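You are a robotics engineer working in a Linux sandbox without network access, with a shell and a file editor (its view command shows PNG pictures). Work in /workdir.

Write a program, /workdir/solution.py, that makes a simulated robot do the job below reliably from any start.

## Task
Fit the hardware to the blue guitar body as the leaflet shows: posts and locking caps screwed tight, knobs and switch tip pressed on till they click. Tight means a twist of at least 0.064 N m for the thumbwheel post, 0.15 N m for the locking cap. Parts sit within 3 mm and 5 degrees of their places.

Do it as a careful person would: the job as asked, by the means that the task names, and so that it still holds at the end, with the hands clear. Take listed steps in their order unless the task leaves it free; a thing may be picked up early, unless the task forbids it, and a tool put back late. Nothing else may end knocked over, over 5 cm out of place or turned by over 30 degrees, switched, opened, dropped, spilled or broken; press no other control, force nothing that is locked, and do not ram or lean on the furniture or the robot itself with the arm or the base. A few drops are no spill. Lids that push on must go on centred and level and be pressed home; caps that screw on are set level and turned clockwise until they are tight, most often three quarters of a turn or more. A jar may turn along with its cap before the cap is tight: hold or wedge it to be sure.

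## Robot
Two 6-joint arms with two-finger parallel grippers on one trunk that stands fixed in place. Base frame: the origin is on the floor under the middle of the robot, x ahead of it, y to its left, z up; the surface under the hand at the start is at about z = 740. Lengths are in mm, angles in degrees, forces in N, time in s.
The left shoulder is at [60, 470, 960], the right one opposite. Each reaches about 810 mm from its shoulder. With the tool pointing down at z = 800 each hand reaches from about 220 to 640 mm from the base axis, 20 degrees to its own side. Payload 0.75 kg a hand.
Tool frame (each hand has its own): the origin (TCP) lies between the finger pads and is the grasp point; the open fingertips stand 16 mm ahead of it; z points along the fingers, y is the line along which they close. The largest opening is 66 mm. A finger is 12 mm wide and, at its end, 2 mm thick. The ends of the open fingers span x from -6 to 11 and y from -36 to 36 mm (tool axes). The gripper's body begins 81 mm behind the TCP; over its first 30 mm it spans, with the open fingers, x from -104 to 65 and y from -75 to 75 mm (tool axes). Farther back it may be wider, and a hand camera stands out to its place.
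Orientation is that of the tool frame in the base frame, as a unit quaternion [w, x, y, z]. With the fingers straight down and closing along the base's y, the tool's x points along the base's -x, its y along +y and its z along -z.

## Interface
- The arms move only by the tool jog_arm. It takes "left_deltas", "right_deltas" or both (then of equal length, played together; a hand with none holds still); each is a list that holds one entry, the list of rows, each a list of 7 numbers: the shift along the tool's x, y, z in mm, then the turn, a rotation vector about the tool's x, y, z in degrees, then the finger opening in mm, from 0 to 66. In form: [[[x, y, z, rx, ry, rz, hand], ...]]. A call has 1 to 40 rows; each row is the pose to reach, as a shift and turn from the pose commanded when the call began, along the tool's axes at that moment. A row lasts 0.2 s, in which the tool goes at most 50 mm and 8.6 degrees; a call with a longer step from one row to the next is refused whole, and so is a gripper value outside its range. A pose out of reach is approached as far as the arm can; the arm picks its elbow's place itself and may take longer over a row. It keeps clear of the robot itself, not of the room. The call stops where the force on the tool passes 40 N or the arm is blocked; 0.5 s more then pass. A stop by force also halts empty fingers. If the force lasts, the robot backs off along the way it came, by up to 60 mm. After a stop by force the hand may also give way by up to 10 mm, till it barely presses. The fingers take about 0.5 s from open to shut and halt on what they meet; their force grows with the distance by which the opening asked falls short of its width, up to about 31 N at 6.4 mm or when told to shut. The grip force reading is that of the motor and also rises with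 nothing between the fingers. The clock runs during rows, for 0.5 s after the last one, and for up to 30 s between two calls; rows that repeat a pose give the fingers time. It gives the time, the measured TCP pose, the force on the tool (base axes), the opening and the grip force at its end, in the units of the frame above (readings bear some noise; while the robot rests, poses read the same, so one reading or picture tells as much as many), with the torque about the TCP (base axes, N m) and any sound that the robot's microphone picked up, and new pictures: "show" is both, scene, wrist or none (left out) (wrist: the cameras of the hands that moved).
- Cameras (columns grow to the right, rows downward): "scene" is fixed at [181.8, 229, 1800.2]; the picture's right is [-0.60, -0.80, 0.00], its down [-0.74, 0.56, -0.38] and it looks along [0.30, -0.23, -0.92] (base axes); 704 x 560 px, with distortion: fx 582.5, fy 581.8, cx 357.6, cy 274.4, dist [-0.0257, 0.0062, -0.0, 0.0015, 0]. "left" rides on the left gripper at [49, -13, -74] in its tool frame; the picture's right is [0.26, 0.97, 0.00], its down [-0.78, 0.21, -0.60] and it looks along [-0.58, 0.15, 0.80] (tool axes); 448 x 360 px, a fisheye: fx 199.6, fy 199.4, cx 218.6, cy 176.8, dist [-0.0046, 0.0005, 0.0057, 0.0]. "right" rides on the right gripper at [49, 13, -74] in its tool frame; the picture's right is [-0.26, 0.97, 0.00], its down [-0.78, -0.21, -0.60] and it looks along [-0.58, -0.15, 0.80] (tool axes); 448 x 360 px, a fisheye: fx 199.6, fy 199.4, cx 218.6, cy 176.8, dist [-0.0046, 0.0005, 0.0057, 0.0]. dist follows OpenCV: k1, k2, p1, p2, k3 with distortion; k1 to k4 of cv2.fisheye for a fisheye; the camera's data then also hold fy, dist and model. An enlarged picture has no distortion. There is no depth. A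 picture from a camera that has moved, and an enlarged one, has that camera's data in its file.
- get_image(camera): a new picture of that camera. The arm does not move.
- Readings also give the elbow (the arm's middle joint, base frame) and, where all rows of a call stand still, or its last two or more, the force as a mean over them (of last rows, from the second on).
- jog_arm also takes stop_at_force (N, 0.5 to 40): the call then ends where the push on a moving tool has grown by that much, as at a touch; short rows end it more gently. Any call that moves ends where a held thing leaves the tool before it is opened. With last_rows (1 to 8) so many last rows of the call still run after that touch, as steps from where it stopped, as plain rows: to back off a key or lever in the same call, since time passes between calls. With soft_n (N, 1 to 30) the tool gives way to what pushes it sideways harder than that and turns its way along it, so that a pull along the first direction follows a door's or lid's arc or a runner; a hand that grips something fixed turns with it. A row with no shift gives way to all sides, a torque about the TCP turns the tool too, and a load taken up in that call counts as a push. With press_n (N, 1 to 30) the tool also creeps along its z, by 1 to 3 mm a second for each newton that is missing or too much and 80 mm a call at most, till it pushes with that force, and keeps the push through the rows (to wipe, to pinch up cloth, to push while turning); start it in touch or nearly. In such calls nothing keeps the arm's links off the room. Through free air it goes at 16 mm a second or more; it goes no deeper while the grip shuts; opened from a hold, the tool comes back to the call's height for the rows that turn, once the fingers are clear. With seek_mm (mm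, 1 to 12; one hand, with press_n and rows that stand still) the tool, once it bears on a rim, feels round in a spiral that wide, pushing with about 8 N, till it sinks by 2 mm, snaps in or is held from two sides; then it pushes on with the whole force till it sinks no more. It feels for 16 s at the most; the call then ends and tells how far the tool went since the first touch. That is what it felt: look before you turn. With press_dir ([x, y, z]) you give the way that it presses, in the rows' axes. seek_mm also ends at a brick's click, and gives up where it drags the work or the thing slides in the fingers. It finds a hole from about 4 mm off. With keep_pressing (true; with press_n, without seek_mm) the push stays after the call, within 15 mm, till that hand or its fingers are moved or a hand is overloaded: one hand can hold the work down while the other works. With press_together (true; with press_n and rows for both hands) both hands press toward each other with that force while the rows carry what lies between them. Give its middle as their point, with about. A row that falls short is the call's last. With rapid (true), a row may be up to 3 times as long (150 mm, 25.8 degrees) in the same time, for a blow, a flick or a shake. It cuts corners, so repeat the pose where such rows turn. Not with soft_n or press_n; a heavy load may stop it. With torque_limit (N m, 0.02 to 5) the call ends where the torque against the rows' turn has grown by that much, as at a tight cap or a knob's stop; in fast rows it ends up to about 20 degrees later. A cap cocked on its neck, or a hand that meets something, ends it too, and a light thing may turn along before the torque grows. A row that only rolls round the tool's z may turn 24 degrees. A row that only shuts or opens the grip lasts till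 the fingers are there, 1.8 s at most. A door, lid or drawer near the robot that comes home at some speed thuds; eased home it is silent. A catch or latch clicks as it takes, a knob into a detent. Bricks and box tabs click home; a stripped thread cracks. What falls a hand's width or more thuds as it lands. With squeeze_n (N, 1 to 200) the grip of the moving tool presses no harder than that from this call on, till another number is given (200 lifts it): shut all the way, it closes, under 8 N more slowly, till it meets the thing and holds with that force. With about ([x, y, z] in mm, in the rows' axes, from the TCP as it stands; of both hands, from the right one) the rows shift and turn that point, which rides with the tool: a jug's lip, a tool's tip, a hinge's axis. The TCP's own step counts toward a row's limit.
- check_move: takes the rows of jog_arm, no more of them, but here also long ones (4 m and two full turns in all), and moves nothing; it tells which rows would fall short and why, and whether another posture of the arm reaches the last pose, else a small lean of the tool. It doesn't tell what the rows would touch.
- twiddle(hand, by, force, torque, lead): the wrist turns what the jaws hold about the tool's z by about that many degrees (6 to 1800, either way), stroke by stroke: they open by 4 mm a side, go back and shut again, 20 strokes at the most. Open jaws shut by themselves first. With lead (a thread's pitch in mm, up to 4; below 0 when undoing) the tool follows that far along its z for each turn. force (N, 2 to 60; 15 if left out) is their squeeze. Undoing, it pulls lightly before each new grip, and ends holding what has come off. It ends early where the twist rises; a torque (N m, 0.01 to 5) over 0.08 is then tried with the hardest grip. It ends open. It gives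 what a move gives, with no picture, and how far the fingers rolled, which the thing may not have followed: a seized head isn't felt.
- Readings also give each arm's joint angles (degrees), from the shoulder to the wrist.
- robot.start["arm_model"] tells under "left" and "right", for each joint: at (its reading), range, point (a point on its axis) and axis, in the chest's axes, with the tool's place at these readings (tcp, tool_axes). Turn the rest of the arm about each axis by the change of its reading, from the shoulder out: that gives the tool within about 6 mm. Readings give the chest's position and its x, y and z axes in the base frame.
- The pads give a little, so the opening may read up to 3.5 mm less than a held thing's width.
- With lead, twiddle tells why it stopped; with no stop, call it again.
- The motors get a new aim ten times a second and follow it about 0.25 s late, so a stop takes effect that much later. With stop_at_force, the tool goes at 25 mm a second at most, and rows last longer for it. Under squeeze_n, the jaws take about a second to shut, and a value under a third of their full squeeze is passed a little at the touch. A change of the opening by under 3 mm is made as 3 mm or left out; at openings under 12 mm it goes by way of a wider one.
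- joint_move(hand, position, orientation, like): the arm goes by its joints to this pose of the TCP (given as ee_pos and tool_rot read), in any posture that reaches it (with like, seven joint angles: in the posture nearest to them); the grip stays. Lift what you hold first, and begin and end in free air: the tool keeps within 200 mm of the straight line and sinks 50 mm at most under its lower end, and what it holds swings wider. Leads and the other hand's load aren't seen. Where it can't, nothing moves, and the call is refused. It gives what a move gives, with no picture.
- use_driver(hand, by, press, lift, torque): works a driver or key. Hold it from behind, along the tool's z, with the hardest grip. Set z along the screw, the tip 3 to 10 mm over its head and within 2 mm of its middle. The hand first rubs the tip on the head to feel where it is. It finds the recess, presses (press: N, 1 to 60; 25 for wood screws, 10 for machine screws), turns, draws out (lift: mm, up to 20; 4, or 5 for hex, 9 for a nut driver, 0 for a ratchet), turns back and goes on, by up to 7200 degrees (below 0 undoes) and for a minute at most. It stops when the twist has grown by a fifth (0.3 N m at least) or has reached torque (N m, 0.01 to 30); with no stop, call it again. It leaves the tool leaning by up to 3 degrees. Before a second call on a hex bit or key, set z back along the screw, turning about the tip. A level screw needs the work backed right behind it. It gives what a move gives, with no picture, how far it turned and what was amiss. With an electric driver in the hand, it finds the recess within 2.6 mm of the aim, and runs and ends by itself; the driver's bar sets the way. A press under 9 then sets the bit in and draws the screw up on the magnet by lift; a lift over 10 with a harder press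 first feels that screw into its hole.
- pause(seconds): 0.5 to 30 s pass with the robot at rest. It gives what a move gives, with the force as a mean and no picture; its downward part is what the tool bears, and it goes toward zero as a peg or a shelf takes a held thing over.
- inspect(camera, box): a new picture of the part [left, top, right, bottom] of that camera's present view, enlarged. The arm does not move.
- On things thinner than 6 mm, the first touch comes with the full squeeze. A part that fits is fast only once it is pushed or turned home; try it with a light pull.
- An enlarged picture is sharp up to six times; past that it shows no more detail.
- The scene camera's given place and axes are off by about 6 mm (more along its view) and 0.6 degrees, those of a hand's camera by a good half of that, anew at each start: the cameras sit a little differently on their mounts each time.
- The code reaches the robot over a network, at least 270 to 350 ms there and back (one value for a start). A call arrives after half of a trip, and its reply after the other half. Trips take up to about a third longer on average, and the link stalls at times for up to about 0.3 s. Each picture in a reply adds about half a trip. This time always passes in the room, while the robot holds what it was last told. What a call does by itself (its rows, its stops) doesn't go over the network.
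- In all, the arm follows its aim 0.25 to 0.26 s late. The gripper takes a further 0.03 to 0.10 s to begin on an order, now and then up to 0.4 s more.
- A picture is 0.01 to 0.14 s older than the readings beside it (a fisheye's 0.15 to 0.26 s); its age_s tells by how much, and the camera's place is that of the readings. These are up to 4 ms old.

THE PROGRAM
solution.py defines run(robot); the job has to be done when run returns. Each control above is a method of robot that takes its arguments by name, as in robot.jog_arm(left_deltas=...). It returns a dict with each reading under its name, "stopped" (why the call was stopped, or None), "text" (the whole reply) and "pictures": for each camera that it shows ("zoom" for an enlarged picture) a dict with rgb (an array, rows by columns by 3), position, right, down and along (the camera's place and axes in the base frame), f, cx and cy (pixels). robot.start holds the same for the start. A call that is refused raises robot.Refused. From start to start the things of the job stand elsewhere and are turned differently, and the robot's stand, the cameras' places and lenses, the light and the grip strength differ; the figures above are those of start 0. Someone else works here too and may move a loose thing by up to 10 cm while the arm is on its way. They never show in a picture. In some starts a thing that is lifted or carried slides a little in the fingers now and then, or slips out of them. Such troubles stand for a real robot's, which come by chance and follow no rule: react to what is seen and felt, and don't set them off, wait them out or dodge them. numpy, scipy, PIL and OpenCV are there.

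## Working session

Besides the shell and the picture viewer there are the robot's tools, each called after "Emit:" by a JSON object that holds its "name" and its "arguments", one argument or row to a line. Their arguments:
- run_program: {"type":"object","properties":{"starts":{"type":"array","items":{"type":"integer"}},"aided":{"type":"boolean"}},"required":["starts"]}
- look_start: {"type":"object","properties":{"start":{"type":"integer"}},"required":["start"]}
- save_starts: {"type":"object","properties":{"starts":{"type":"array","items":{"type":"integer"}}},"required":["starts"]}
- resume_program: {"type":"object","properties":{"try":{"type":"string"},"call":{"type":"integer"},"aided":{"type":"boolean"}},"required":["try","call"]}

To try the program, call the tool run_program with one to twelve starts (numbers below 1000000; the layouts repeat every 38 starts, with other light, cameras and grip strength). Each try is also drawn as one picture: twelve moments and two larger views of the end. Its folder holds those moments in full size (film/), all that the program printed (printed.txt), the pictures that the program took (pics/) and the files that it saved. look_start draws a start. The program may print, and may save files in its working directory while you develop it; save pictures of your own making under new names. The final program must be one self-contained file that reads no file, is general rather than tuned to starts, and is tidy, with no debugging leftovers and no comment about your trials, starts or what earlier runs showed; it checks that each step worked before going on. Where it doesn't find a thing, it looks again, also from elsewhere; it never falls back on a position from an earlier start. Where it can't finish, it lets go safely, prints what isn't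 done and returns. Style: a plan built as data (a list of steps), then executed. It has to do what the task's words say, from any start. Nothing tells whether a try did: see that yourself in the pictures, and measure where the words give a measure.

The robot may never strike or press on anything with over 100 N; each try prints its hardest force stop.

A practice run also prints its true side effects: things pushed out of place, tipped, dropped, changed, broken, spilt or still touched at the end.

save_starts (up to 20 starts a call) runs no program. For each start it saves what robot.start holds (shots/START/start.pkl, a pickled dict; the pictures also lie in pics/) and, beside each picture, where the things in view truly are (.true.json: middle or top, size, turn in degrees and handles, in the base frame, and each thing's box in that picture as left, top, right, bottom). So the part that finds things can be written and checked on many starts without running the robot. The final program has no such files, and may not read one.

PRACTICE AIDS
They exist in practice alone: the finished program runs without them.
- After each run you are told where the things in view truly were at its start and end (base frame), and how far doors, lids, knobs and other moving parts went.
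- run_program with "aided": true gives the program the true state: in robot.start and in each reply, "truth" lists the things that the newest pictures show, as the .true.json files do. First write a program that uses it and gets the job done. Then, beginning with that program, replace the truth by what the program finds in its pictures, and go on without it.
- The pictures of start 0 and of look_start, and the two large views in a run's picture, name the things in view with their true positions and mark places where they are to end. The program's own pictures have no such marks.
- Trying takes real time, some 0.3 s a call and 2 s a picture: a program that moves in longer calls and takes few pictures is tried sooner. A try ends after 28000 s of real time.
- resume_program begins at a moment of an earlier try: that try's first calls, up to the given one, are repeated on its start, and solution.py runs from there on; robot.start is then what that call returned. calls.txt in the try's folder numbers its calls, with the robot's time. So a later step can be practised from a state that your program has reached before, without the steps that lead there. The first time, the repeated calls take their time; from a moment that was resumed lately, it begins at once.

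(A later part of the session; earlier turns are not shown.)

```bash
cd /workdir && cat s/f_kinematics.py s/g_hand.py s/h_bench.py
```

```text
# ---------------------------------------------------------------- kinematics

SIDES = {'left': -1, 'right': 1}
JOINT_AXES = np.array([Z, Y, Y, Z, Y, Z])
LINKS = np.array([[0, 0, 0], [59.55, 0, 300], [0, 0, 300], [0, 0, 0], [0, 0, 0], [0, 0, 199.74]])
JOINT_RANGE = np.array([[-150, -95, 20, -160, 12, -168], [150, 66, 168, 160, 120, 168]])
LONGEST_SPAN = 592
MOUNTS = {'left': pose((48.63, -12.85, -73.8), turn((-31.18, -23.96, 72.45))),
          'right': pose((48.63, 12.85, -73.8), turn((-25.72, -33.37, 100.82)))}


def chain(joints):
    """The joints' axes and origins and the tool's pose, seen from the shoulder."""
    rotation, place, axes, origins = np.eye(3), np.zeros(3), [], []
    for angle, axis, link in zip(joints, JOINT_AXES, LINKS):
        axes.append(rotation @ axis)
        origins.append(place)
        rotation = rotation @ turn(axis * angle)
        place = place + rotation @ link
    return np.array(axes), np.array(origins), pose(place, rotation)


def forward(joints):
    return chain(joints)[2]


def span_of(tools):
    """How far the wrist is from the shoulder."""
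    return norm(tools[..., :3, 3] - LINKS[5, 2] * tools[..., :3, 2], axis=-1)


def backward(tools):
    """The joint angles for tool poses seen from the shoulder; NaN beyond the arm's reach."""
    wrist = tools[..., :3, 3] - LINKS[5, 2] * tools[..., :3, 2]
    upper, lower, span = norm(LINKS[1]), norm(LINKS[2]), span_of(tools)
    span = np.where((span > 10) & (span < upper + lower), span, np.nan)
    crank = np.arctan2(LINKS[1, 0], LINKS[1, 2])
    waist = np.arctan2(wrist[..., 1], wrist[..., 0])
    shoulder = np.arccos(wrist[..., 2] / span) - np.arccos((upper ** 2 + span ** 2 - lower ** 2) / (2 * upper * span))
    elbow = np.arccos((span ** 2 - upper ** 2 - lower ** 2) / (2 * upper * lower))
    cos, sin, cos_pitch, sin_pitch = np.cos(waist), np.sin(waist), np.cos(shoulder + elbow), np.sin(shoulder + elbow)
    forearm = np.stack([cos * cos_pitch, sin * cos_pitch, -sin_pitch, -sin, cos, 0 * cos,
                        cos * sin_pitch, sin * sin_pitch, cos_pitch], axis=-1).reshape(*cos.shape, 3, 3)
    rest = np.moveaxis(forearm @ tools[..., :3, :3], (-2, -1), (0, 1))
    return np.degrees(np.stack([waist, shoulder - crank, elbow + crank, np.arctan2(rest[1, 2], rest[0, 2]),
                                np.arccos(rest[2, 2].clip(-1, 1)), np.arctan2(rest[2, 1], -rest[2, 0])], axis=-1))


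def jacobian(joints):
    """The tool's shift and turn for one degree of each joint."""
    axes, origins, tool = chain(joints)
    return np.vstack([np.radians(np.cross(axes, tool[:3, 3] - origins)).T, axes.T])


def weight_on(joints):
    """Gravity's torque about each joint, roughly in N m."""
    axes, origins, tool = chain(joints)
    centres = np.array([0.65 * origins[2], (origins[2] + origins[3]) / 2, apply(tool, (-15, 0, -110))])
    carried = np.array([[1, 1, 1], [1, 1, 1], [0, 1, 1], [0, 0, 1], [0, 0, 1], [0, 0, 1]])
    levers = carried @ centres - carried.sum(axis=1, keepdims=True) * origins
    return (axes[:, 1] * levers[:, 0] - axes[:, 0] * levers[:, 1]) / 100


class Calibration:
    """Where a hand and its camera truly are, as learnt from pictures of known shapes."""

    SHIFT, OFFSET, FLEX, MOUNT = slice(0, 3), slice(3, 9), slice(9, 15), slice(15, 21)
    SPREAD = np.r_[70, 70, 4, 2, 0.7, 0.8, 3, 3, 3, 1e-3, 0.05, 0.1, 0.3, 0.3, 0.3, 3.5, 3.5, 4, 0.3, 0.3, 0.3]
    PLAY = np.r_[0.35, 0.35, 0.35, 0.1, 0.1, 0.1]

    def __init__(self, side, shoulder):
        self.side, self.nominal = side, shoulder
        self.errors, self.sightings = np.zeros(len(self.SPREAD)), []
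        self.covariance = np.diag(self.SPREAD ** 2)

    @property
    def shoulder(self):
        return pose(self.errors[self.SHIFT]) @ self.nominal

    @property
    def mount(self):
        return moved(MOUNTS[self.side], self.errors[self.MOUNT])

    def bend(self, joints):
        return self.errors[self.OFFSET] + self.errors[self.FLEX] * weight_on(joints)

    def tool(self, joints):
        return self.shoulder @ forward(joints + self.bend(joints))

    def camera(self, joints):
        return self.tool(joints) @ self.mount

    def joints(self, tool):
        """The joint readings at which the tool truly has this pose."""
        true = backward(inverse(self.shoulder) @ tool)
        return true if np.isnan(true[0]) else true - self.bend(true - self.errors[self.OFFSET])

    def strain(self, tools):
        """The rough joint readings for many tool poses, and how awkward each pose is; infinite out of reach."""
        tools = inverse(self.shoulder) @ tools
        joints, span = backward(tools) - self.errors[self.OFFSET], span_of(tools)
        room = np.minimum(joints - JOINT_RANGE[0], JOINT_RANGE[1] - joints).min(axis=-1)
        return joints, np.where((room > 0) & (span < LONGEST_SPAN), ramp(span, 560, 600) ** 2 + ramp(room, 15, 0), np.inf)

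    def note(self, joints, seen, information):
        """Add a shape's pose as the camera saw it: the body's, or with no joints the fingers'."""
        self.sightings.append((joints, seen, information))

    def misfits(self, errors):
        self.errors = errors
        rows = [errors / self.SPREAD]
        for joints, seen, information in self.sightings:
            camera = self.mount if joints is None else self.camera(joints)
            rows.append(information @ change_to(np.eye(4), camera @ seen))
        return np.concatenate(rows)

    def solve(self):
        result = least_squares(self.misfits, self.errors, x_scale=self.SPREAD, loss='soft_l1', f_scale=2, max_nfev=12)
        self.errors, self.covariance = result.x, np.linalg.inv(result.jac.T @ result.jac)

    def weigh(self, found, eye, play):
        """The weights for a fit's misfit, allowing for the play of the arm."""
        covariance = np.linalg.inv(found.information / 4 + np.eye(6) * 1e-4) + spread_about(pose(eye), np.eye(4), play)
        return np.linalg.cholesky(np.linalg.inv(covariance)).T



# ---------------------------------------------------------------------- hands

PINCH = np.array([3.4, 0.5, 14.75])        # the middle between the fingertips, in the tool's frame
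FINGER_SECTIONS = np.array([(16, -1.8, 8.5, 0, 2), (-9, -9.2, 17.2, 1.7, 12.8), (-34, -19, 24.5, 3, 22),
                            (-75, -30, 30, 3, 45)])      # z, then the spans in x and y
FINGER = np.array([(x, y, z - 16 + PINCH[2]) for z in (16, 13, 10, 6, 1, -4, -10, -17, -25, -34, -50, -70)
                   for section in [[np.interp(-z, -FINGER_SECTIONS[:, 0], side) for side in FINGER_SECTIONS.T]]
                   for x in np.linspace(*section[1:3], 3 if z > 8 else 5) for y in section[3:]])
HOUSING = np.array([(x, y, z) for x in (-42, -6, 30) for y in range(-75, 76, 25) for z in (-72, -103)]
                   + [(x, y, z) for x, z in ((-70, -100), (-100, -92), (-118, -118), (-76, -140)) for y in (-21, 0, 21)]
                   + [(x, y, z) for x, z in ((47, -67), (63, -80), (60, -105)) for y in (-26, -9, 9, 26)]
                   + [(x, y, z) for x in (-35, 35) for y in (-42, 42) for z in (-140, -185, -230)], float)


def finger_points(opening):
    """Points on both fingers, in the tool's frame."""
    return np.vstack([(FINGER + Y * opening / 2) * [1, side, 1] + Y * PINCH[1] for side in (1, -1)])


def gripper_shape(opening):
    points = finger_points(opening).reshape(2, -1, 3)
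    return Shape([*points, block(45, 90, -110, -75, (-10, 0))], spacing=50)


def fingertips(opening):
    """The ends of the fingers as their camera sees them."""
    end = np.array([(-1.8, 0, 0), (8.5, 0, 0), (-1.3, 2, 0), (8, 2, 0),
                    (-9.2, 1.7, -25), (17.2, 1.7, -25), (-9.2, 12.8, -25), (13, 12.8, -25)]) + Y * opening / 2
    shape = Shape([end * [1, side, 1] + PINCH * [0, 1, 1] for side in (1, -1)], spacing=1.5)
    shape.sharp &= shape.points[:, 2] > PINCH[2] - 24.5
    return shape


def pointing(heading, lean):
    """A tool's turn: fingers down and their camera toward the heading's back, then leaned toward the heading."""
    return turn(Z * heading) @ turn(Y * (180 - lean))


def paced(waypoints, speed=1.0):
    """Joint angles a row apart along straight joint moves through the waypoints, eased in and out."""
    dense = np.vstack([waypoints[:1]] + [np.linspace(a, b, int(abs(b - a).max() / 3) + 2)[1:]
                                         for a, b in zip(waypoints, waypoints[1:])])
    tools = [forward(joints) for joints in dense]
    steps = [max(norm(change[:3]) / 42, norm(change[3:]) / 7.5, 1e-6) for change in map(change_to, tools[1:], tools)]
    progress = np.r_[0, np.cumsum(steps)] / speed
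    count = int(progress[-1] + min(2.2, 0.9 + 3 * np.sqrt(progress[-1])))
    pace = np.minimum(np.minimum(np.arange(count) + 1, np.arange(count, 0, -1)), 2.5) if count else np.ones(1)
    return np.array([np.interp(np.cumsum(pace) / pace.sum() * progress[-1], progress, angles) for angles in dense.T]).T


class Hand:
    """One arm with its gripper and camera. It leads each joint by that joint's sag and friction."""

    HOME = pose((250, 0, 60), pointing(0, 0))
    STIFFNESS = np.radians([110, 265, 250, 65, 100, 30])     # N m for a degree

    def __init__(self, robot, side):
        sign = SIDES[side]
        self.robot, self.side, self.fold = robot, side, np.array([sign, 1, 1, sign, 1, sign])
        self.base = np.array([60, -470 * sign, 960])
        self.model = Calibration(side, pose(self.base - (490, -70, 793)))
        self.lead = np.array([[0, 0, -0.1, 0, -0.1, 0], [0.1, 0.8, 0.38, 0.16, 0.16, 0.16]]).T     # sag, friction
        self.doubt = np.array([np.diag([0.2, 0.3 * friction]) ** 2 for friction in self.lead[:, 1]])
        self.opening, self.hold, self.clicked = 66.0, None, False
        self.tint, self.lens_shifts = 0.0, []
        self.lens = View(robot.start['pictures'][side], np.eye(4))
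        self.read(robot.start)
        self.aim = None

    def read(self, reply):
        """Take in a reply's readings. The joint angles are rounded, so the tool's pose refines them."""
        self.reply = reply
        joints = np.array(reply[f'{self.side}_joint angles'])[[0, 1, 3, 4, 5, 6]] * self.fold
        tool = pose(reply[f'{self.side}_ee_pos'] - self.base,
                    Rotation.from_quat(np.roll(reply[f'{self.side}_tool_rot'], -1)).as_matrix())
        self.joints = joints + np.linalg.lstsq(np.vstack([jacobian(joints), 1.4 * np.eye(6)]),
                                               np.r_[change_to(tool, forward(joints)), np.zeros(6)], rcond=None)[0]
        self.width = reply[f'{self.side}_grip_width']
        self.clicked |= 'snap' in reply['text'] or 'click' in reply['text']
        if self.side in reply.get('pictures', {}):
            read_camera = self.camera_in(reply['pictures'][self.side]) @ inverse(MOUNTS[self.side])
            self.lens_shifts.append(read_camera[:3, 3] - forward(self.joints)[:3, 3])

    @property
    def tool(self):
        return self.model.tool(self.joints)

    def camera_in(self, picture):
        u, _, vt = np.linalg.svd(np.array([picture['right'], picture['down'], picture['along']]).T)
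        return pose(picture['position'] - self.base, u @ vt)

    def view_of(self, picture, screens):
        """A view from this hand's camera; the picture's data also tell where the arm was."""
        read_tool = pose(-np.median(self.lens_shifts, axis=0)) @ self.camera_in(picture) @ inverse(MOUNTS[self.side])
        self.joints = backward(read_tool)
        fingers = gripper_shape(self.width), self.tool, 0.5 if self.opening < self.width else 2
        view = View(picture, self.model.camera(self.joints), [fingers, *screens], self.tint)
        view.joints, view.tool = self.joints, self.tool
        return view

    def zoom(self, points, screens=(), detail=4):
        """An enlarged view that takes in the points, with at most so many pixels to the millimetre."""
        self.lens.camera = self.model.camera(self.joints)
        pixels = self.lens.project(points)
        half = np.clip(np.ptp(pixels, axis=0).max() / 2, 30, 150)
        middle = np.clip((pixels.min(axis=0) + pixels.max(axis=0)) / 2, half, self.lens.size - half)
        box = [int(round(value)) for value in (*(middle - half), *(middle + half))]
        picture = self.robot.inspect(camera=self.side, box=box)['pictures']['zoom']
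        depth = max(apply(inverse(self.lens.camera), points)[:, 2].mean(), 60)
        return self.view_of(shrunk(picture, detail * depth / picture['f']), screens)

    def resume(self):
        """Tell the arm its pose outright, since rows count from the pose that it was last told."""
        self.aim = self.joints + self.offset(self.joints, 0)
        tool = forward(self.aim)
        self.read(self.robot.joint_move(
            hand=self.side, position=(tool[:3, 3] + self.base).tolist(),
            orientation=np.roll(Rotation.from_matrix(tool[:3, :3]).as_quat(), 1).tolist()))

    def offset(self, joints, sense):
        """How far the aim has to lead the joints while they move in the given senses."""
        return self.lead[:, 0] - Y[[0, 1, 0, 0, 0, 0]] * 0.15 * (weight_on(joints)[1] - 6.5) + sense * self.lead[:, 1]

    def send(self, aims, opening=None, **options):
        """Give the motors a row for each aim. Tells whether the rows ran to their end."""
        self.opening = self.opening if opening is None else float(np.clip(opening, 0, 66))
        tools = [forward(self.aim)]
        for last, aim in zip([self.aim, *aims], aims):
            change = change_to(forward(aim), tools[-1])
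            count = int(max(norm(change[:3]) / 48, norm(change[3:]) / 8.3)) + 1
            tools += [forward(between) for between in np.linspace(last, aim, count + 1)[1:]]
        for first in range(0, len(tools) - 1, 40):
            steps = inverse(tools[first]) @ np.array(tools[first + 1:first + 41])
            rows = [[*step[:3, 3].tolist(), *turn_of(step).tolist(), self.opening] for step in steps]
            extra = options if first + 41 >= len(tools) else {}
            self.read(self.robot.jog_arm(**{f'{self.side}_deltas': [rows]}, **extra))
            if stopped := self.reply['stopped']:
                break
        self.aim = aims[-1]
        if stopped:
            self.resume()
        if self.hold and self.width < self.hold.width - 3:
            self.hold = None
            raise Trouble('it slipped out of the fingers')
        return not stopped

    def move(self, *waypoints, speed=1.0, free=True, grip=None, **options):
        """Go through joint waypoints, after a grip if one is given. Tells whether the arm got there.

        What a move in free air falls short by teaches the lead.
        """
        if self.aim is None:
            self.resume()
        start, goal = self.joints, waypoints[-1]
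        aims, marks, sense = [], start, np.zeros(6)
        if grip is not None:
            aims, options['opening'] = [self.aim], grip
        for joints in paced(np.array([start, *waypoints]), speed):
            moving = abs(joints - marks) > 0.02
            sense, marks = np.where(moving, np.sign(joints - marks), sense), np.where(moving, joints, marks)
            aims.append(joints + self.offset(joints, sense))
        if not self.send(aims + aims[-1:] * 2 + [goal + self.offset(goal, 0)], **options):
            return False
        if free and abs(goal - self.joints).max() > 4:
            self.resume()
            return False
        if free:
            self.learn(goal - self.joints, sense, goal - start)
        return True

    def learn(self, shortfall, sense, travel):
        for joint in np.flatnonzero(sense):
            doubt, part = self.doubt[joint], np.array([1, sense[joint]])
            doubt += np.diag([0.02 + 0.002 * abs(travel[joint]), 0.003 + 0.0005 * abs(travel[joint])]) ** 2
            gain = doubt @ part / (part @ doubt @ part + 0.06 ** 2)
            self.lead[joint] += gain * np.clip(shortfall[joint], -0.6, 0.6)
            doubt -= np.outer(gain, part @ doubt)

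    def grip(self, opening, **options):
        """Open or shut the fingers where they are."""
        return self.send([self.aim], opening, **options)

    def line_to(self, tool, step=12):
        """The joint waypoints of a straight move."""
        start = self.tool
        change = change_to(tool, start)
        count = int(norm(change[:3]) / step) + 1
        return [self.within_reach(moved(start, change * (k + 1) / count)) for k in range(count)]

    def within_reach(self, tool):
        """The joints for a tool pose, drawn in toward the shoulder if the arm is too short for it."""
        for _ in range(100):
            if span_of(inverse(self.model.shoulder) @ tool) < LONGEST_SPAN + 6:
                break
            tool = pose(2 * unit(self.model.shoulder[:3, 3] - apply(tool, -LINKS[5])) * [1, 1, 0]) @ tool
        return self.model.joints(tool)

    def rates(self, point):
        """How a point of the tool's frame shifts, and the tool turns, for a degree of each joint."""
        rates = jacobian(self.joints + self.model.bend(self.joints))
        rates[:3] += np.radians(np.cross(rates[3:].T, self.tool[:3, :3] @ point)).T
        return rates

    def dip(self, point):
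        """The way that a point of the tool's frame goes for each millimetre that the shoulder alone lowers it."""
        way = self.rates(point)[:3, 1]
        return way / -way[2]

    def settle(self, tool, point=PINCH, within=(0.8, 0.8, 1.5), tries=4):
        """Bring a point of the tool's frame to where it is at a tool pose, moving as few of the big joints as may be.

        within: the tolerances across the way that the shoulder lowers the point, along it, and in the heading.
        """
        across, along, heading = within
        weights = np.diag(1 / np.array([across, across, along, 1.5, 1.5, heading]))
        weights[:2, 2] = self.dip(point)[:2] / across
        for attempt in range(tries + 1):
            error = weights @ np.r_[apply(tool, point) - apply(self.tool, point), change_to(tool, self.tool)[3:]]
            if (abs(error) < 1).all() or attempt == tries:
                return (abs(error) < 2).all()
            rates = weights @ self.rates(point)
            for joints in ([3, 4, 5], [1, 3, 4, 5], [0, 3, 4, 5], [0, 1, 3, 4, 5], list(range(6))):
                step = np.zeros(6)
                step[joints] = np.linalg.lstsq(rates[:, joints], error, rcond=None)[0]
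                if (abs(error - rates @ step) < 0.7).all():
                    break
            self.move(self.joints + step)

    def sink(self, depth, point):
        """Lower a point of the tool's frame by the shoulder alone, so that no other joint slips."""
        return self.move(self.joints + Y[[0, 1, 0, 0, 0, 0]] * depth / -self.rates(point)[2, 1], free=False)

    def push(self, forces, point, joints):
        """Lean on the joints' springs, from where they stood, so that a point of the tool's frame pushes straight down."""
        bends = np.degrees(self.rates(point)[2] / -1000) / self.STIFFNESS
        rest = joints + self.offset(joints, np.clip(bends * 200, -1, 1))
        return self.send([rest + bends * force for force in forces])


class Bench:
    """What is known of the things on the bench."""

    def __init__(self):
        self.loose, self.fitted = [], []
        self.leaflet, self.leaflet_width = pose((190, 0, 0)), 1.8
        self.platform = -240

    def screens(self, without=None):
        """What may hide the body's landmarks from a camera."""
        return [(part.kind.screen, part.pose, 1) for part in self.fitted if part.kind.shape is not without]

    def note(self, parts):
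        """Add loose parts, in place of those that were thought to lie there."""
        for part in parts:
            self.loose = [other for other in self.loose if not 0.5 < other.kind.radius / part.kind.radius < 2
                          or norm(middle_of(other) - middle_of(part)) > 7] + [part]

    def of_kind(self, kind):
        return [part for part in self.loose if part.kind is kind]

    def forget(self, part):
        self.loose = [other for other in self.loose if other is not part]

    def solids(self, without=None):
        return FITTINGS + [apply(part.pose, piece) for part in self.loose + self.fitted if part is not without
                           for piece in part.kind.pieces]

    def obstacles(self, without=None):
        relief = Relief(GROUND.heights)
        for solid in self.solids(without):
            relief.add(solid)
        for back in range(-4, 145, 4):
            half = 212 * self.leaflet_width + 6
            relief.add(apply(self.leaflet, oblong(90, half, TABLE + 1.8 * (back + 8), (back + 90, 0))))
        relief.add(oblong(200, 700, 45, (self.platform - 200, 0)))
        return Obstacles(relief)


class Obstacles:
    """Tells how much room a gripper has."""

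    def __init__(self, relief):
        self.relief, self.near, self.wary, self.wide = relief, *(relief.widened(margin) for margin in (1, 3, 9))

    def clearance(self, relief, tools, points):
        points = np.swapaxes(tools[..., :3, :3].astype(np.float32) @ points.T.astype(np.float32)
                             + tools[..., :3, 3:].astype(np.float32), -1, -2)
        return (points[..., 2] - relief.at(points)).min(axis=-1)

    def tightness(self, tools, opening):
        """How tight it is around the gripper at each pose; infinite if it touches something."""
        fingers = finger_points(opening)
        least = np.minimum(self.clearance(self.near, tools, fingers), self.clearance(self.wide, tools, HOUSING) - 3)
        costs = 0.6 * ramp(least, 2, 0.4) + (self.clearance(self.wary, tools, fingers) < 0) + (least < 0.4) * (6 - 2 * least)
        return np.where(least > -1.5, costs, np.inf)

    def headroom(self, tools, opening, load=np.zeros((0, 3))):
        """How high the gripper and its load are over everything near them."""
        return self.clearance(self.wide, tools, np.vstack([finger_points(opening)[::2], HOUSING, load]))

    def in_sight(self, eyes, point):
        """Whether nothing rises into the lines from a point to the eyes."""
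        lines = point + unit(eyes - point)[..., None, :] * np.geomspace(22, 250, 24)[:, None]
        return (lines[..., 2] > self.wary.at(lines)).all(axis=-1)
```

```bash
cd /workdir && cat s/i_plan.py s/j_look.py
```

```text
# ------------------------------------------------------------------ planning

Grasps = namedtuple('Grasps', 'tools widths costs')          # tool poses in the part's frame
Transfer = namedtuple('Transfer', 'hand grasp width opening source target final')
GAP = 3.0            # between a part and each open finger
SET_DOWN_COST = 4.0
SKEWS = list(itertools.product((0, 10, -10, 20, -20, 30, -30), (0, 8, -8, 16, -16)))


@functools.cache
def grasps_of(kind):
    """Every way to pinch a part, with a cost that grows as the pads cover less of it."""
    tools, widths, costs = [], [], []
    for axis, width, half, low, high, offset in kind.grips:
        along, middle = np.cross(axis, Z), axis * offset + Z * (low + high) / 2
        face = np.array([a * along + z * Z for a in np.arange(-half, half + 0.1) if abs(a) < 12
                         for z in np.arange(low + 0.25, high, 0.5)])
        covers = []
        for lean, side in itertools.product(np.arange(0, 360, 7.5), (1, -1)):
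            ahead = turn(axis * lean) @ -Z
            rotation = np.c_[np.cross(side * axis, ahead), side * axis, ahead]
            for depth, shift in itertools.product((-3, -1.5, 0, 1.5, 3, 5), (-2, 0, 2)):
                tips = middle + depth * ahead + shift * rotation[:, 0]
                across, behind = abs((tips - face) @ rotation[:, 0]), (tips - face) @ ahead
                cover = (ramp(behind, 0.3, 2.5) * ramp(behind, 14, 6) * ramp(across, 6.5, 3)).sum()
                tools.append(pose(tips - rotation @ PINCH, rotation))
                covers.append(cover * (1 - 0.03 * abs(shift)))
        widths += [width] * len(covers)
        costs += [2 * (1 - cover / max(covers)) + (offset != 0) if cover > 0.3 * max(covers) else np.inf for cover in covers]
    good = np.isfinite(costs)
    return Grasps(np.array(tools)[good], np.array(widths)[good], np.array(costs)[good])


def alike(kind, place):
    """The poses in which a part lies just as it does in this one."""
    if kind.round and abs(place[2, 2]) > np.cos(np.radians(35)):
        return [place @ pose(rotation=turn(Z * angle)) for angle in range(0, 360, 15)]
    if kind.round:
        side = unit(np.cross(Z, place[:3, 2]))
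        place = pose(place[:3, 3], np.c_[np.cross(side, place[:3, 2]), side, place[:3, 2]])
    return [place, place @ pose(rotation=turn(Z * 180))]


def nearest_alike(kind, place, other):
    """Of the poses in which a part looks the same, the one nearest to another."""
    relative = place[:3, :3].T @ other[:3, :3]
    angle = np.degrees(np.arctan2(relative[1, 0] - relative[0, 1], relative[0, 0] + relative[1, 1]))
    return place @ pose(rotation=turn(Z * (angle if kind.round else 180 * round(angle / 180))))


class Station:
    """A place where a part lies or could be put, and what each hand's grasps cost there.

    skews: turns by which the fingers may meet the part askew; it gives way as they shut.
    watched: whether the hand's camera needs a good view of it.
    slack: how much farther than usual the tool may lean.
    """

    def __init__(self, kind, place, hands, grasps, toll=0.0, skews=((0, 0),), watched=False, slack=0):
        middle = apply(place, kind.middle)
        self.places = np.array([pose(middle, turn(Z * yaw) @ turn(other[:3, 0] * roll)) @ pose(-middle) @ other
                                for other in alike(kind, place) for yaw, roll in skews])
        self.grasps, self.checked, self.gap = grasps, False, GAP + 6 * (len(skews) > 1)
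        tools = self.places[:, None] @ grasps.tools
        lean = np.degrees(np.arccos(np.clip(-tools[..., 2, 2], -1, 1)))
        self.usable = (lean < 60 + slack) & (abs(tools[..., 2, 1]) < 0.5 + slack / 100)
        self.tools = tools[self.usable]
        self.costs = np.full((len(hands), *lean.shape), np.inf)
        for costs, hand in zip(self.costs, hands):
            joints, strain = hand.model.strain(self.tools)
            twist = np.nan_to_num(abs(joints[:, [3, 5]])).sum(axis=1)
            slant = np.degrees(np.arccos(unit((self.tools @ hand.model.mount)[:, :3, 3] - place[:3, 3])[:, 2]))
            costs[self.usable] = (toll + strain + (lean[self.usable] / 60) ** 2 + twist / 600
                                  + 0.3 * ramp(slant, 45, 80) + 1.4 * watched * ramp(slant, 25, 80))
        self.costs += np.resize(np.abs(skews) @ [1 / 15, 1 / 6], len(self.places))[:, None]

    def check(self, obstacles):
        """Add what the surroundings cost. This is slow, so it is done only for promising stations."""
        widths = np.broadcast_to(self.grasps.widths, self.usable.shape)[self.usable]
        reached, added = np.isfinite(self.costs[:, self.usable]).any(axis=0), np.zeros(len(widths))
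        for width in set(widths):
            chosen = np.flatnonzero(reached & (widths == width))
            for batch in np.array_split(chosen, len(chosen) // 1000 + 1):
                added[batch] = obstacles.tightness(self.tools[batch], min(width + 2 * self.gap, 66))
        self.costs[:, self.usable] += added
        self.checked = True
        return self

    def best_place(self, hand_number=0, grasp_number=0):
        return self.places[self.costs[hand_number, :, grasp_number].argmin()]


def resting_stations(kind, obstacles, hands, grasps):
    """Roomy places to set a part down, on the mat or the body: handy ones for each hand, and some for all."""
    grid = np.mgrid[-170:170:8, -430:430:8].reshape(2, -1).T
    stations = []
    for level, toll in ((MAT, 0), (0, 1.5)):
        room = Relief(cv2.distanceTransform((abs(obstacles.relief.heights - level) < 0.01).astype(np.uint8), cv2.DIST_L2, 3))
        points = grid[room.at(grid) > 10]
        ranges = np.array([norm(points - hand.model.shoulder[:2, 3], axis=1) for hand in hands])
        for rest in kind.steady_rests:
            for heading in kind.headings(rest, 30):
                outline = apply(kind.resting(rest, heading, np.zeros(2), 0), kind.shape.points[::7])[:, :2]
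                spare = room.at(points[:, None] + outline).min(axis=1)
                for reach in [*abs(ranges - 420)] * (level == MAT) + [ranges.max(axis=0)] * 2:
                    costs = np.where(spare > 5, reach / 50 + 4 * ramp(spare, 45, 5), np.inf)
                    if np.isfinite(costs).any():
                        best = costs.argmin()
                        stations.append(Station(kind, kind.resting(rest, heading, points[best], level), hands, grasps,
                                                toll / 2 + ramp(spare[best], 30, 5)))
                        spare[norm(points - points[best], axis=1) < 50] = 0
    return stations


def cheapest_route(stations):
    """The stations on the cheapest way from the first to the second, and the first leg's hand and grasp."""
    costs = np.array([(station.costs.min(axis=1) + station.grasps.costs / 2).ravel() for station in stations])
    remaining, following = np.full(len(stations), np.inf), np.ones(len(stations), int)
    remaining[1] = 0
    for _ in range(5):
        onward = costs + remaining[:, None]
        onward[0] = np.inf
        totals = costs + onward.min(axis=0)
        choices = totals.argmin(axis=1)
        remaining, following = totals.min(axis=1) + SET_DOWN_COST, onward.argmin(axis=0)[choices]
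        remaining[1] = 0
    if not np.isfinite(remaining[0]):
        return [], None
    route = [following[0]]
    while route[-1] != 1 and len(route) < 6:
        route.append(following[route[-1]])
    return [stations[index] for index in route], divmod(choices[0], len(stations[0].grasps.costs))


def plan(part, goal, hands, obstacles):
    """The first of the cheapest run of transfers that takes a part to its goal, by way of set-downs if need be."""
    kind, grasps = part.kind, grasps_of(part.kind)
    source = Station(kind, part.pose, hands, grasps).check(obstacles)
    if np.isinf(source.costs.min()):
        source = Station(kind, part.pose, hands, grasps, skews=SKEWS).check(obstacles)
    target = Station(kind, goal, hands, grasps, watched=True).check(obstacles)
    stations = [source, target]
    direct = source.costs.min(axis=1) + target.costs.min(axis=1) + grasps.costs
    if direct.min() > source.costs.min() + target.costs.min() + SET_DOWN_COST:
        stations += resting_stations(kind, obstacles, hands, grasps)
    route, leg = cheapest_route(stations)
    while unchecked := [station for station in route if not station.checked]:
        for station in unchecked:
            station.check(obstacles)
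        route, leg = cheapest_route(stations)
    if not route:
        raise Trouble(f'no grasp takes the {kind.name} to its place')
    width = grasps.widths[leg[1]]
    return Transfer(hands[leg[0]], grasps.tools[leg[1]], width, min(width + 2 * source.gap, 66),
                    source.best_place(*leg), route[0].best_place(*leg), route[0] is target)


def best_stroke(kind, place, hands, obstacles):
    """A hand, and the tool poses along which it turns a round part clockwise about its axis the farthest."""
    _, width, _, low, high, _ = kind.grips[0]
    leans = np.arange(-45, 46, 5)
    grasps = np.array([pose((4 * sine, 0, low + (high - low) / 4 + 5 * abs(sine)), pointing(0, lean)) @ pose(-PINCH)
                       for lean, sine in zip(leans, np.sin(np.radians(leans)))])
    tools = place @ np.array([pose(rotation=turn(-Z * angle)) for angle in range(0, 360, 5)]) @ grasps[:, None]
    roomy, choices = obstacles.tightness(tools, width + 2 * GAP) < 6, []
    for hand in hands:
        joints, strain = hand.model.strain(tools)
        onward = roomy & np.isfinite(strain) & (abs(np.roll(joints, -1, axis=1) - joints) < 20).all(axis=2)
        lengths = np.zeros(onward.shape, int)
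        for _ in range(37):
            lengths = onward * (1 + np.roll(lengths, -1, axis=1))
        scores = np.log(lengths + 0.1) - (leans[:, None] / 55) ** 2
        grasp, first = np.unravel_index(scores.argmax(), scores.shape)
        choices.append((scores.max(), hand, np.roll(tools[grasp], -first, axis=0)[:lengths[grasp, first]]))
    _, hand, stroke = max(choices, key=lambda choice: choice[0])
    if len(stroke) < 5:
        raise Trouble('no hand can turn it')
    return hand, stroke


def best_press(point, hands, obstacles, idle):
    """A hand, and the most upright tool pose at which its shut fingertips rest on a point."""
    tools, choices = np.tile(np.eye(4), (len(STANCES), 1, 1)), []
    edges = PINCH - X * 20 * STANCES[:, 2, :1].clip(-0.2, 0.2)
    tools[:, :3, :3], tools[:, :3, 3] = STANCES, point - np.einsum('nij,nj->ni', STANCES, edges)
    costs = obstacles.tightness(tools, 0) + 30 * (1 + STANCES[:, 2, 2])
    for hand in hands:
        joints, strain = hand.model.strain(tools)
        totals = costs + strain + (hand in idle) + np.nan_to_num(abs(joints - hand.joints)).max(axis=1) / 120
        choices.append((totals.min(), len(choices), hand, tools[totals.argmin()]))
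    cost, _, hand, tool = min(choices)
    if np.isinf(cost):
        raise Trouble('no hand can press on it')
    return hand, tool


# ------------------------------------------------------------------- looking

SIGHT = unit((-0.15, 0, 1))        # a line of sight that passes the fingers, in the tool's frame
STANCES = np.array([pointing(heading, lean) for heading in range(0, 360, 15) for lean in range(-42, 60, 10)])
CALIBRATION_POSES = [(60, 150, 0, 0), (70, 95, 80, 10), (20, 110, 150, -25), (90, 135, -75, 15), (30, 95, -140, -30),
                     (150, 110, 0, 35), (120, 185, 0, -20), (10, 85, 20, 40)]     # back, up, heading, lean
SURVEY_POINTS = [(x, y, MAT) for y in (335, -345) for x in (-115, 25, 165)]
BODY_POINTS = [(0, 110, 0), (0, -100, 0), (-150, 0, MAT), (170, 0, MAT)]


class Lookout:
    """Moves the hands about the bench and looks at it."""

    def __init__(self, robot):
        self.bench, self.hands = Bench(), [Hand(robot, side) for side in SIDES]
        self.bench.platform = 190 + self.hands[0].model.shoulder[0, 3] - 60
        self.out, self.looks = list(self.hands), []

    def idle(self):
        return [hand for hand in self.hands if hand not in self.out]

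    def park(self, hand):
        self.out.remove(hand)
        self.carry(hand, hand.model.shoulder @ Hand.HOME)

    def travel(self, hand, tool, **options):
        """Take a hand to a pose. The other hand withdraws first."""
        for other in [other for other in self.out if other is not hand]:
            self.park(other)
        self.out = [hand]
        self.carry(hand, tool, **options)

    def carry(self, hand, tool, **options):
        """Move a hand over the bench; after a stop, higher and more slowly."""
        for speed, margin in ((1, 12), (0.5, 30), (0.3, 60)):
            if hand.move(*self.way(hand, tool, max(hand.width, options.get('opening', 0)), margin), speed=speed, **options):
                return
        raise Trouble(f'the {hand.side} arm is held up on its way')

    def way(self, hand, tool, opening, margin):
        """Joint waypoints on the lowest level at which the gripper and its load pass over everything."""
        obstacles, start, goal = self.bench.obstacles(), hand.tool, hand.within_reach(tool)
        load = apply(hand.hold.seat, hand.hold.kind.shape.points[::12]) if hand.hold else np.zeros((0, 3))
        for level in np.r_[-100, np.arange(-20, 260, 20)]:
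            ends = [hand.within_reach(raised(end, max(level - end[2, 3], 0))) for end in (start, tool)]
            between = np.linspace(*ends, int(abs(ends[1] - ends[0]).max() / 1.5) + 2) + hand.model.bend(goal)
            tools = hand.model.shoulder @ np.array([forward(joints) for joints in between])
            away = np.min([norm(tools[:, :2, 3] - end[:2, 3], axis=1) + 60 * norm(tools[:, :3, :2] - end[:3, :2], axis=(1, 2))
                           for end in (start, tool)], axis=0) > 6
            if (obstacles.headroom(tools[away], opening, load) > margin).all():
                break
        return [joints for joints, end in zip(ends, (start, tool)) if level > end[2, 3]] + [goal]

    def prepare(self):
        """Calibrate both hands, find the leaflet and take stock of the parts."""
        left, right = self.hands
        views = self.calibrate(right)
        left.model.errors[left.model.SHIFT] = right.model.errors[right.model.SHIFT]
        views += self.calibrate(left)
        self.bench.platform = 130 + left.model.shoulder[0, 3]
        leaflet, score = find_leaflet(views)
        if score > 0.6:
            self.bench.leaflet, self.bench.leaflet_width = leaflet, 1
        for point in SURVEY_POINTS:
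            self.survey(np.array(point, float))

    def calibrate(self, hand):
        """Learn where the hand truly is from pictures of the body and of its own fingers."""
        model, views = hand.model, []
        for back, height, heading, lean in CALIBRATION_POSES:
            outward = unit(-model.shoulder[:3, 3] * [1, 1, 0])
            tool = pose(Z * height - outward * back, pointing(bearing(outward) - heading * SIDES[hand.side], lean))
            joints = hand.within_reach(tool)
            if (joints < JOINT_RANGE[0]).any() or (joints > JOINT_RANGE[1]).any():
                continue
            self.travel(hand, tool, show='wrist', opening=66)
            view, place = hand.view_of(hand.reply['pictures'][hand.side], []), np.eye(4)
            if len(views) < 3:
                view.use(blueness(view.rgb) * 100)
                place = fit([view], BODY, find_body(view)[0], [30, 30, 10, 5, 5, 5], 30).pose
                view.use(view.rgb)
            found = fit([view], BODY, place, [30, 30, 10, 5, 5, 5], 8)
            if found.score > 0.45 and found.seen > 25:
                model.note(view.joints, inverse(view.camera) @ found.pose, model.weigh(found, view.eye, model.PLAY))
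                model.solve()
                views.append(view)
        if len(views) < 5:
            raise Trouble(f'the {hand.side} camera does not find the guitar body')
        self.find_fingers(hand)
        for view in views:
            view.camera, view.screens = model.camera(view.joints), [(gripper_shape(66), model.tool(view.joints), 3)]
        hand.tint = tint_of(views)
        for view in views:
            view.tint = hand.tint
        return views

    def find_fingers(self, hand):
        hand.grip(24)
        view = hand.zoom(apply(hand.tool, ball(PINCH - 8 * Z, 24)), detail=10)
        view.camera, view.screens = hand.model.mount, []
        spread = np.diag([0.1, 0.1, 0.6, 0.15, 0.15, 0.4]) ** 2
        spread[:3, :3] += hand.model.covariance[hand.model.MOUNT, hand.model.MOUNT][:3, :3]
        found = fit([view], fingertips(hand.width), np.eye(4), 4 * spread, 20)
        if found.score > 0.4:
            play = np.r_[0.1, 0.1, 0.6, 0.3, 0.3, 0.5]
            hand.model.note(None, inverse(view.camera) @ found.pose, hand.model.weigh(found, view.eye, play))
            hand.model.solve()

    def look_at(self, point, distance, slant):
        """Bring a hand to where it sees a point, from another direction than in earlier looks."""
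        obstacles, choices, sights = self.bench.obstacles(), [], STANCES @ SIGHT
        stale = sum(4 * ramp(norm(sights - sight, axis=1), 0.7, 0.2) for at, sight in self.looks if norm(at - point) < 60)
        for hand, further in itertools.product(self.hands, (1, 1.3, 1.7)):
            tools, eyes = np.tile(np.eye(4), (len(STANCES), 1, 1)), point - distance * further * sights
            tools[:, :3, :3], tools[:, :3, 3] = STANCES, eyes - STANCES @ hand.model.mount[:3, 3]
            joints, costs = hand.model.strain(tools)
            costs += (abs(np.degrees(np.arccos(-sights[:, 2])) - slant) / 20 + 4 * (further - 1) + 2 * (hand not in self.out)
                      + np.nan_to_num(abs(joints - hand.joints)).max(axis=1) / 60 + 5 * ~obstacles.in_sight(eyes, point))
            costs = np.where(obstacles.headroom(tools, 66) > 12, costs + stale, np.inf)
            choices.append((costs.min(), len(choices), hand, tools[costs.argmin()]))
        cost, _, hand, tool = min(choices)
        if np.isinf(cost):
            raise Trouble('no camera can get near')
        self.travel(hand, tool, opening=66)
        self.looks.append((point, tool[:3, :3] @ SIGHT))
        return hand

    def picture(self, hand, point, radius):
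        """A classified view of a point's surroundings from where the hand is."""
        view = hand.zoom(ball(point, radius), [(LEAFLET_SHAPE, self.bench.leaflet, 8)])
        classify(view, self.bench.solids())
        return view

    def survey(self, point):
        """Look over the surroundings of a point, and take note of the parts that were not known."""
        hand = self.look_at(point, 250, 22)
        wide = self.picture(hand, point, 135)
        tried = [middle_of(part) for part in self.bench.loose if part.kind.radius < 30]
        hide(wide, self.bench.solids(), 4)
        self.bench.note(find_parts([wide], large=True))
        while spots := [spot for pixel, size, _, whole in patches(wide) for spot in [wide.on_level(pixel, MAT + 5)]
                        if (whole or size < 30) and size < 60 and all(norm(spot - other) > 12 for other in tried)
                        and angle_between(wide.eye - spot, Z) < 50]:
            tried.append(spots[0])
            self.bench.note(find_parts([self.picture(hand, spots[0], 40), wide], large=False))

    def look_again(self, hand, part):
        """Bring what is known of a loose part up to date. Gives it as it lies now, and the view."""
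        self.bench.forget(part)
        view = self.picture(hand, middle_of(part), part.kind.radius + 18)
        same = refine(part.kind, part.pose, [view])
        other = max((search(kind, [view], view.project(middle_of(part)), 10) for kind in KINDS
                     if 0.5 < kind.radius / part.kind.radius < 2), key=lambda found: found.score)
        best = other if other.score > same.score + 0.06 else same
        if best.score > 0.42:
            self.bench.note([best])
        if best.score <= 0.42 or best.kind is not part.kind:
            raise Trouble('it is not where it was')
        return best, view

    def hunt(self, kind, points):
        """Look around one point after another until one more part of a kind is known."""
        known = len(self.bench.of_kind(kind))
        for point in points:
            self.survey(np.array([*point[:2], GROUND.at(point)]))
            if len(self.bench.of_kind(kind)) > known:
                return
```

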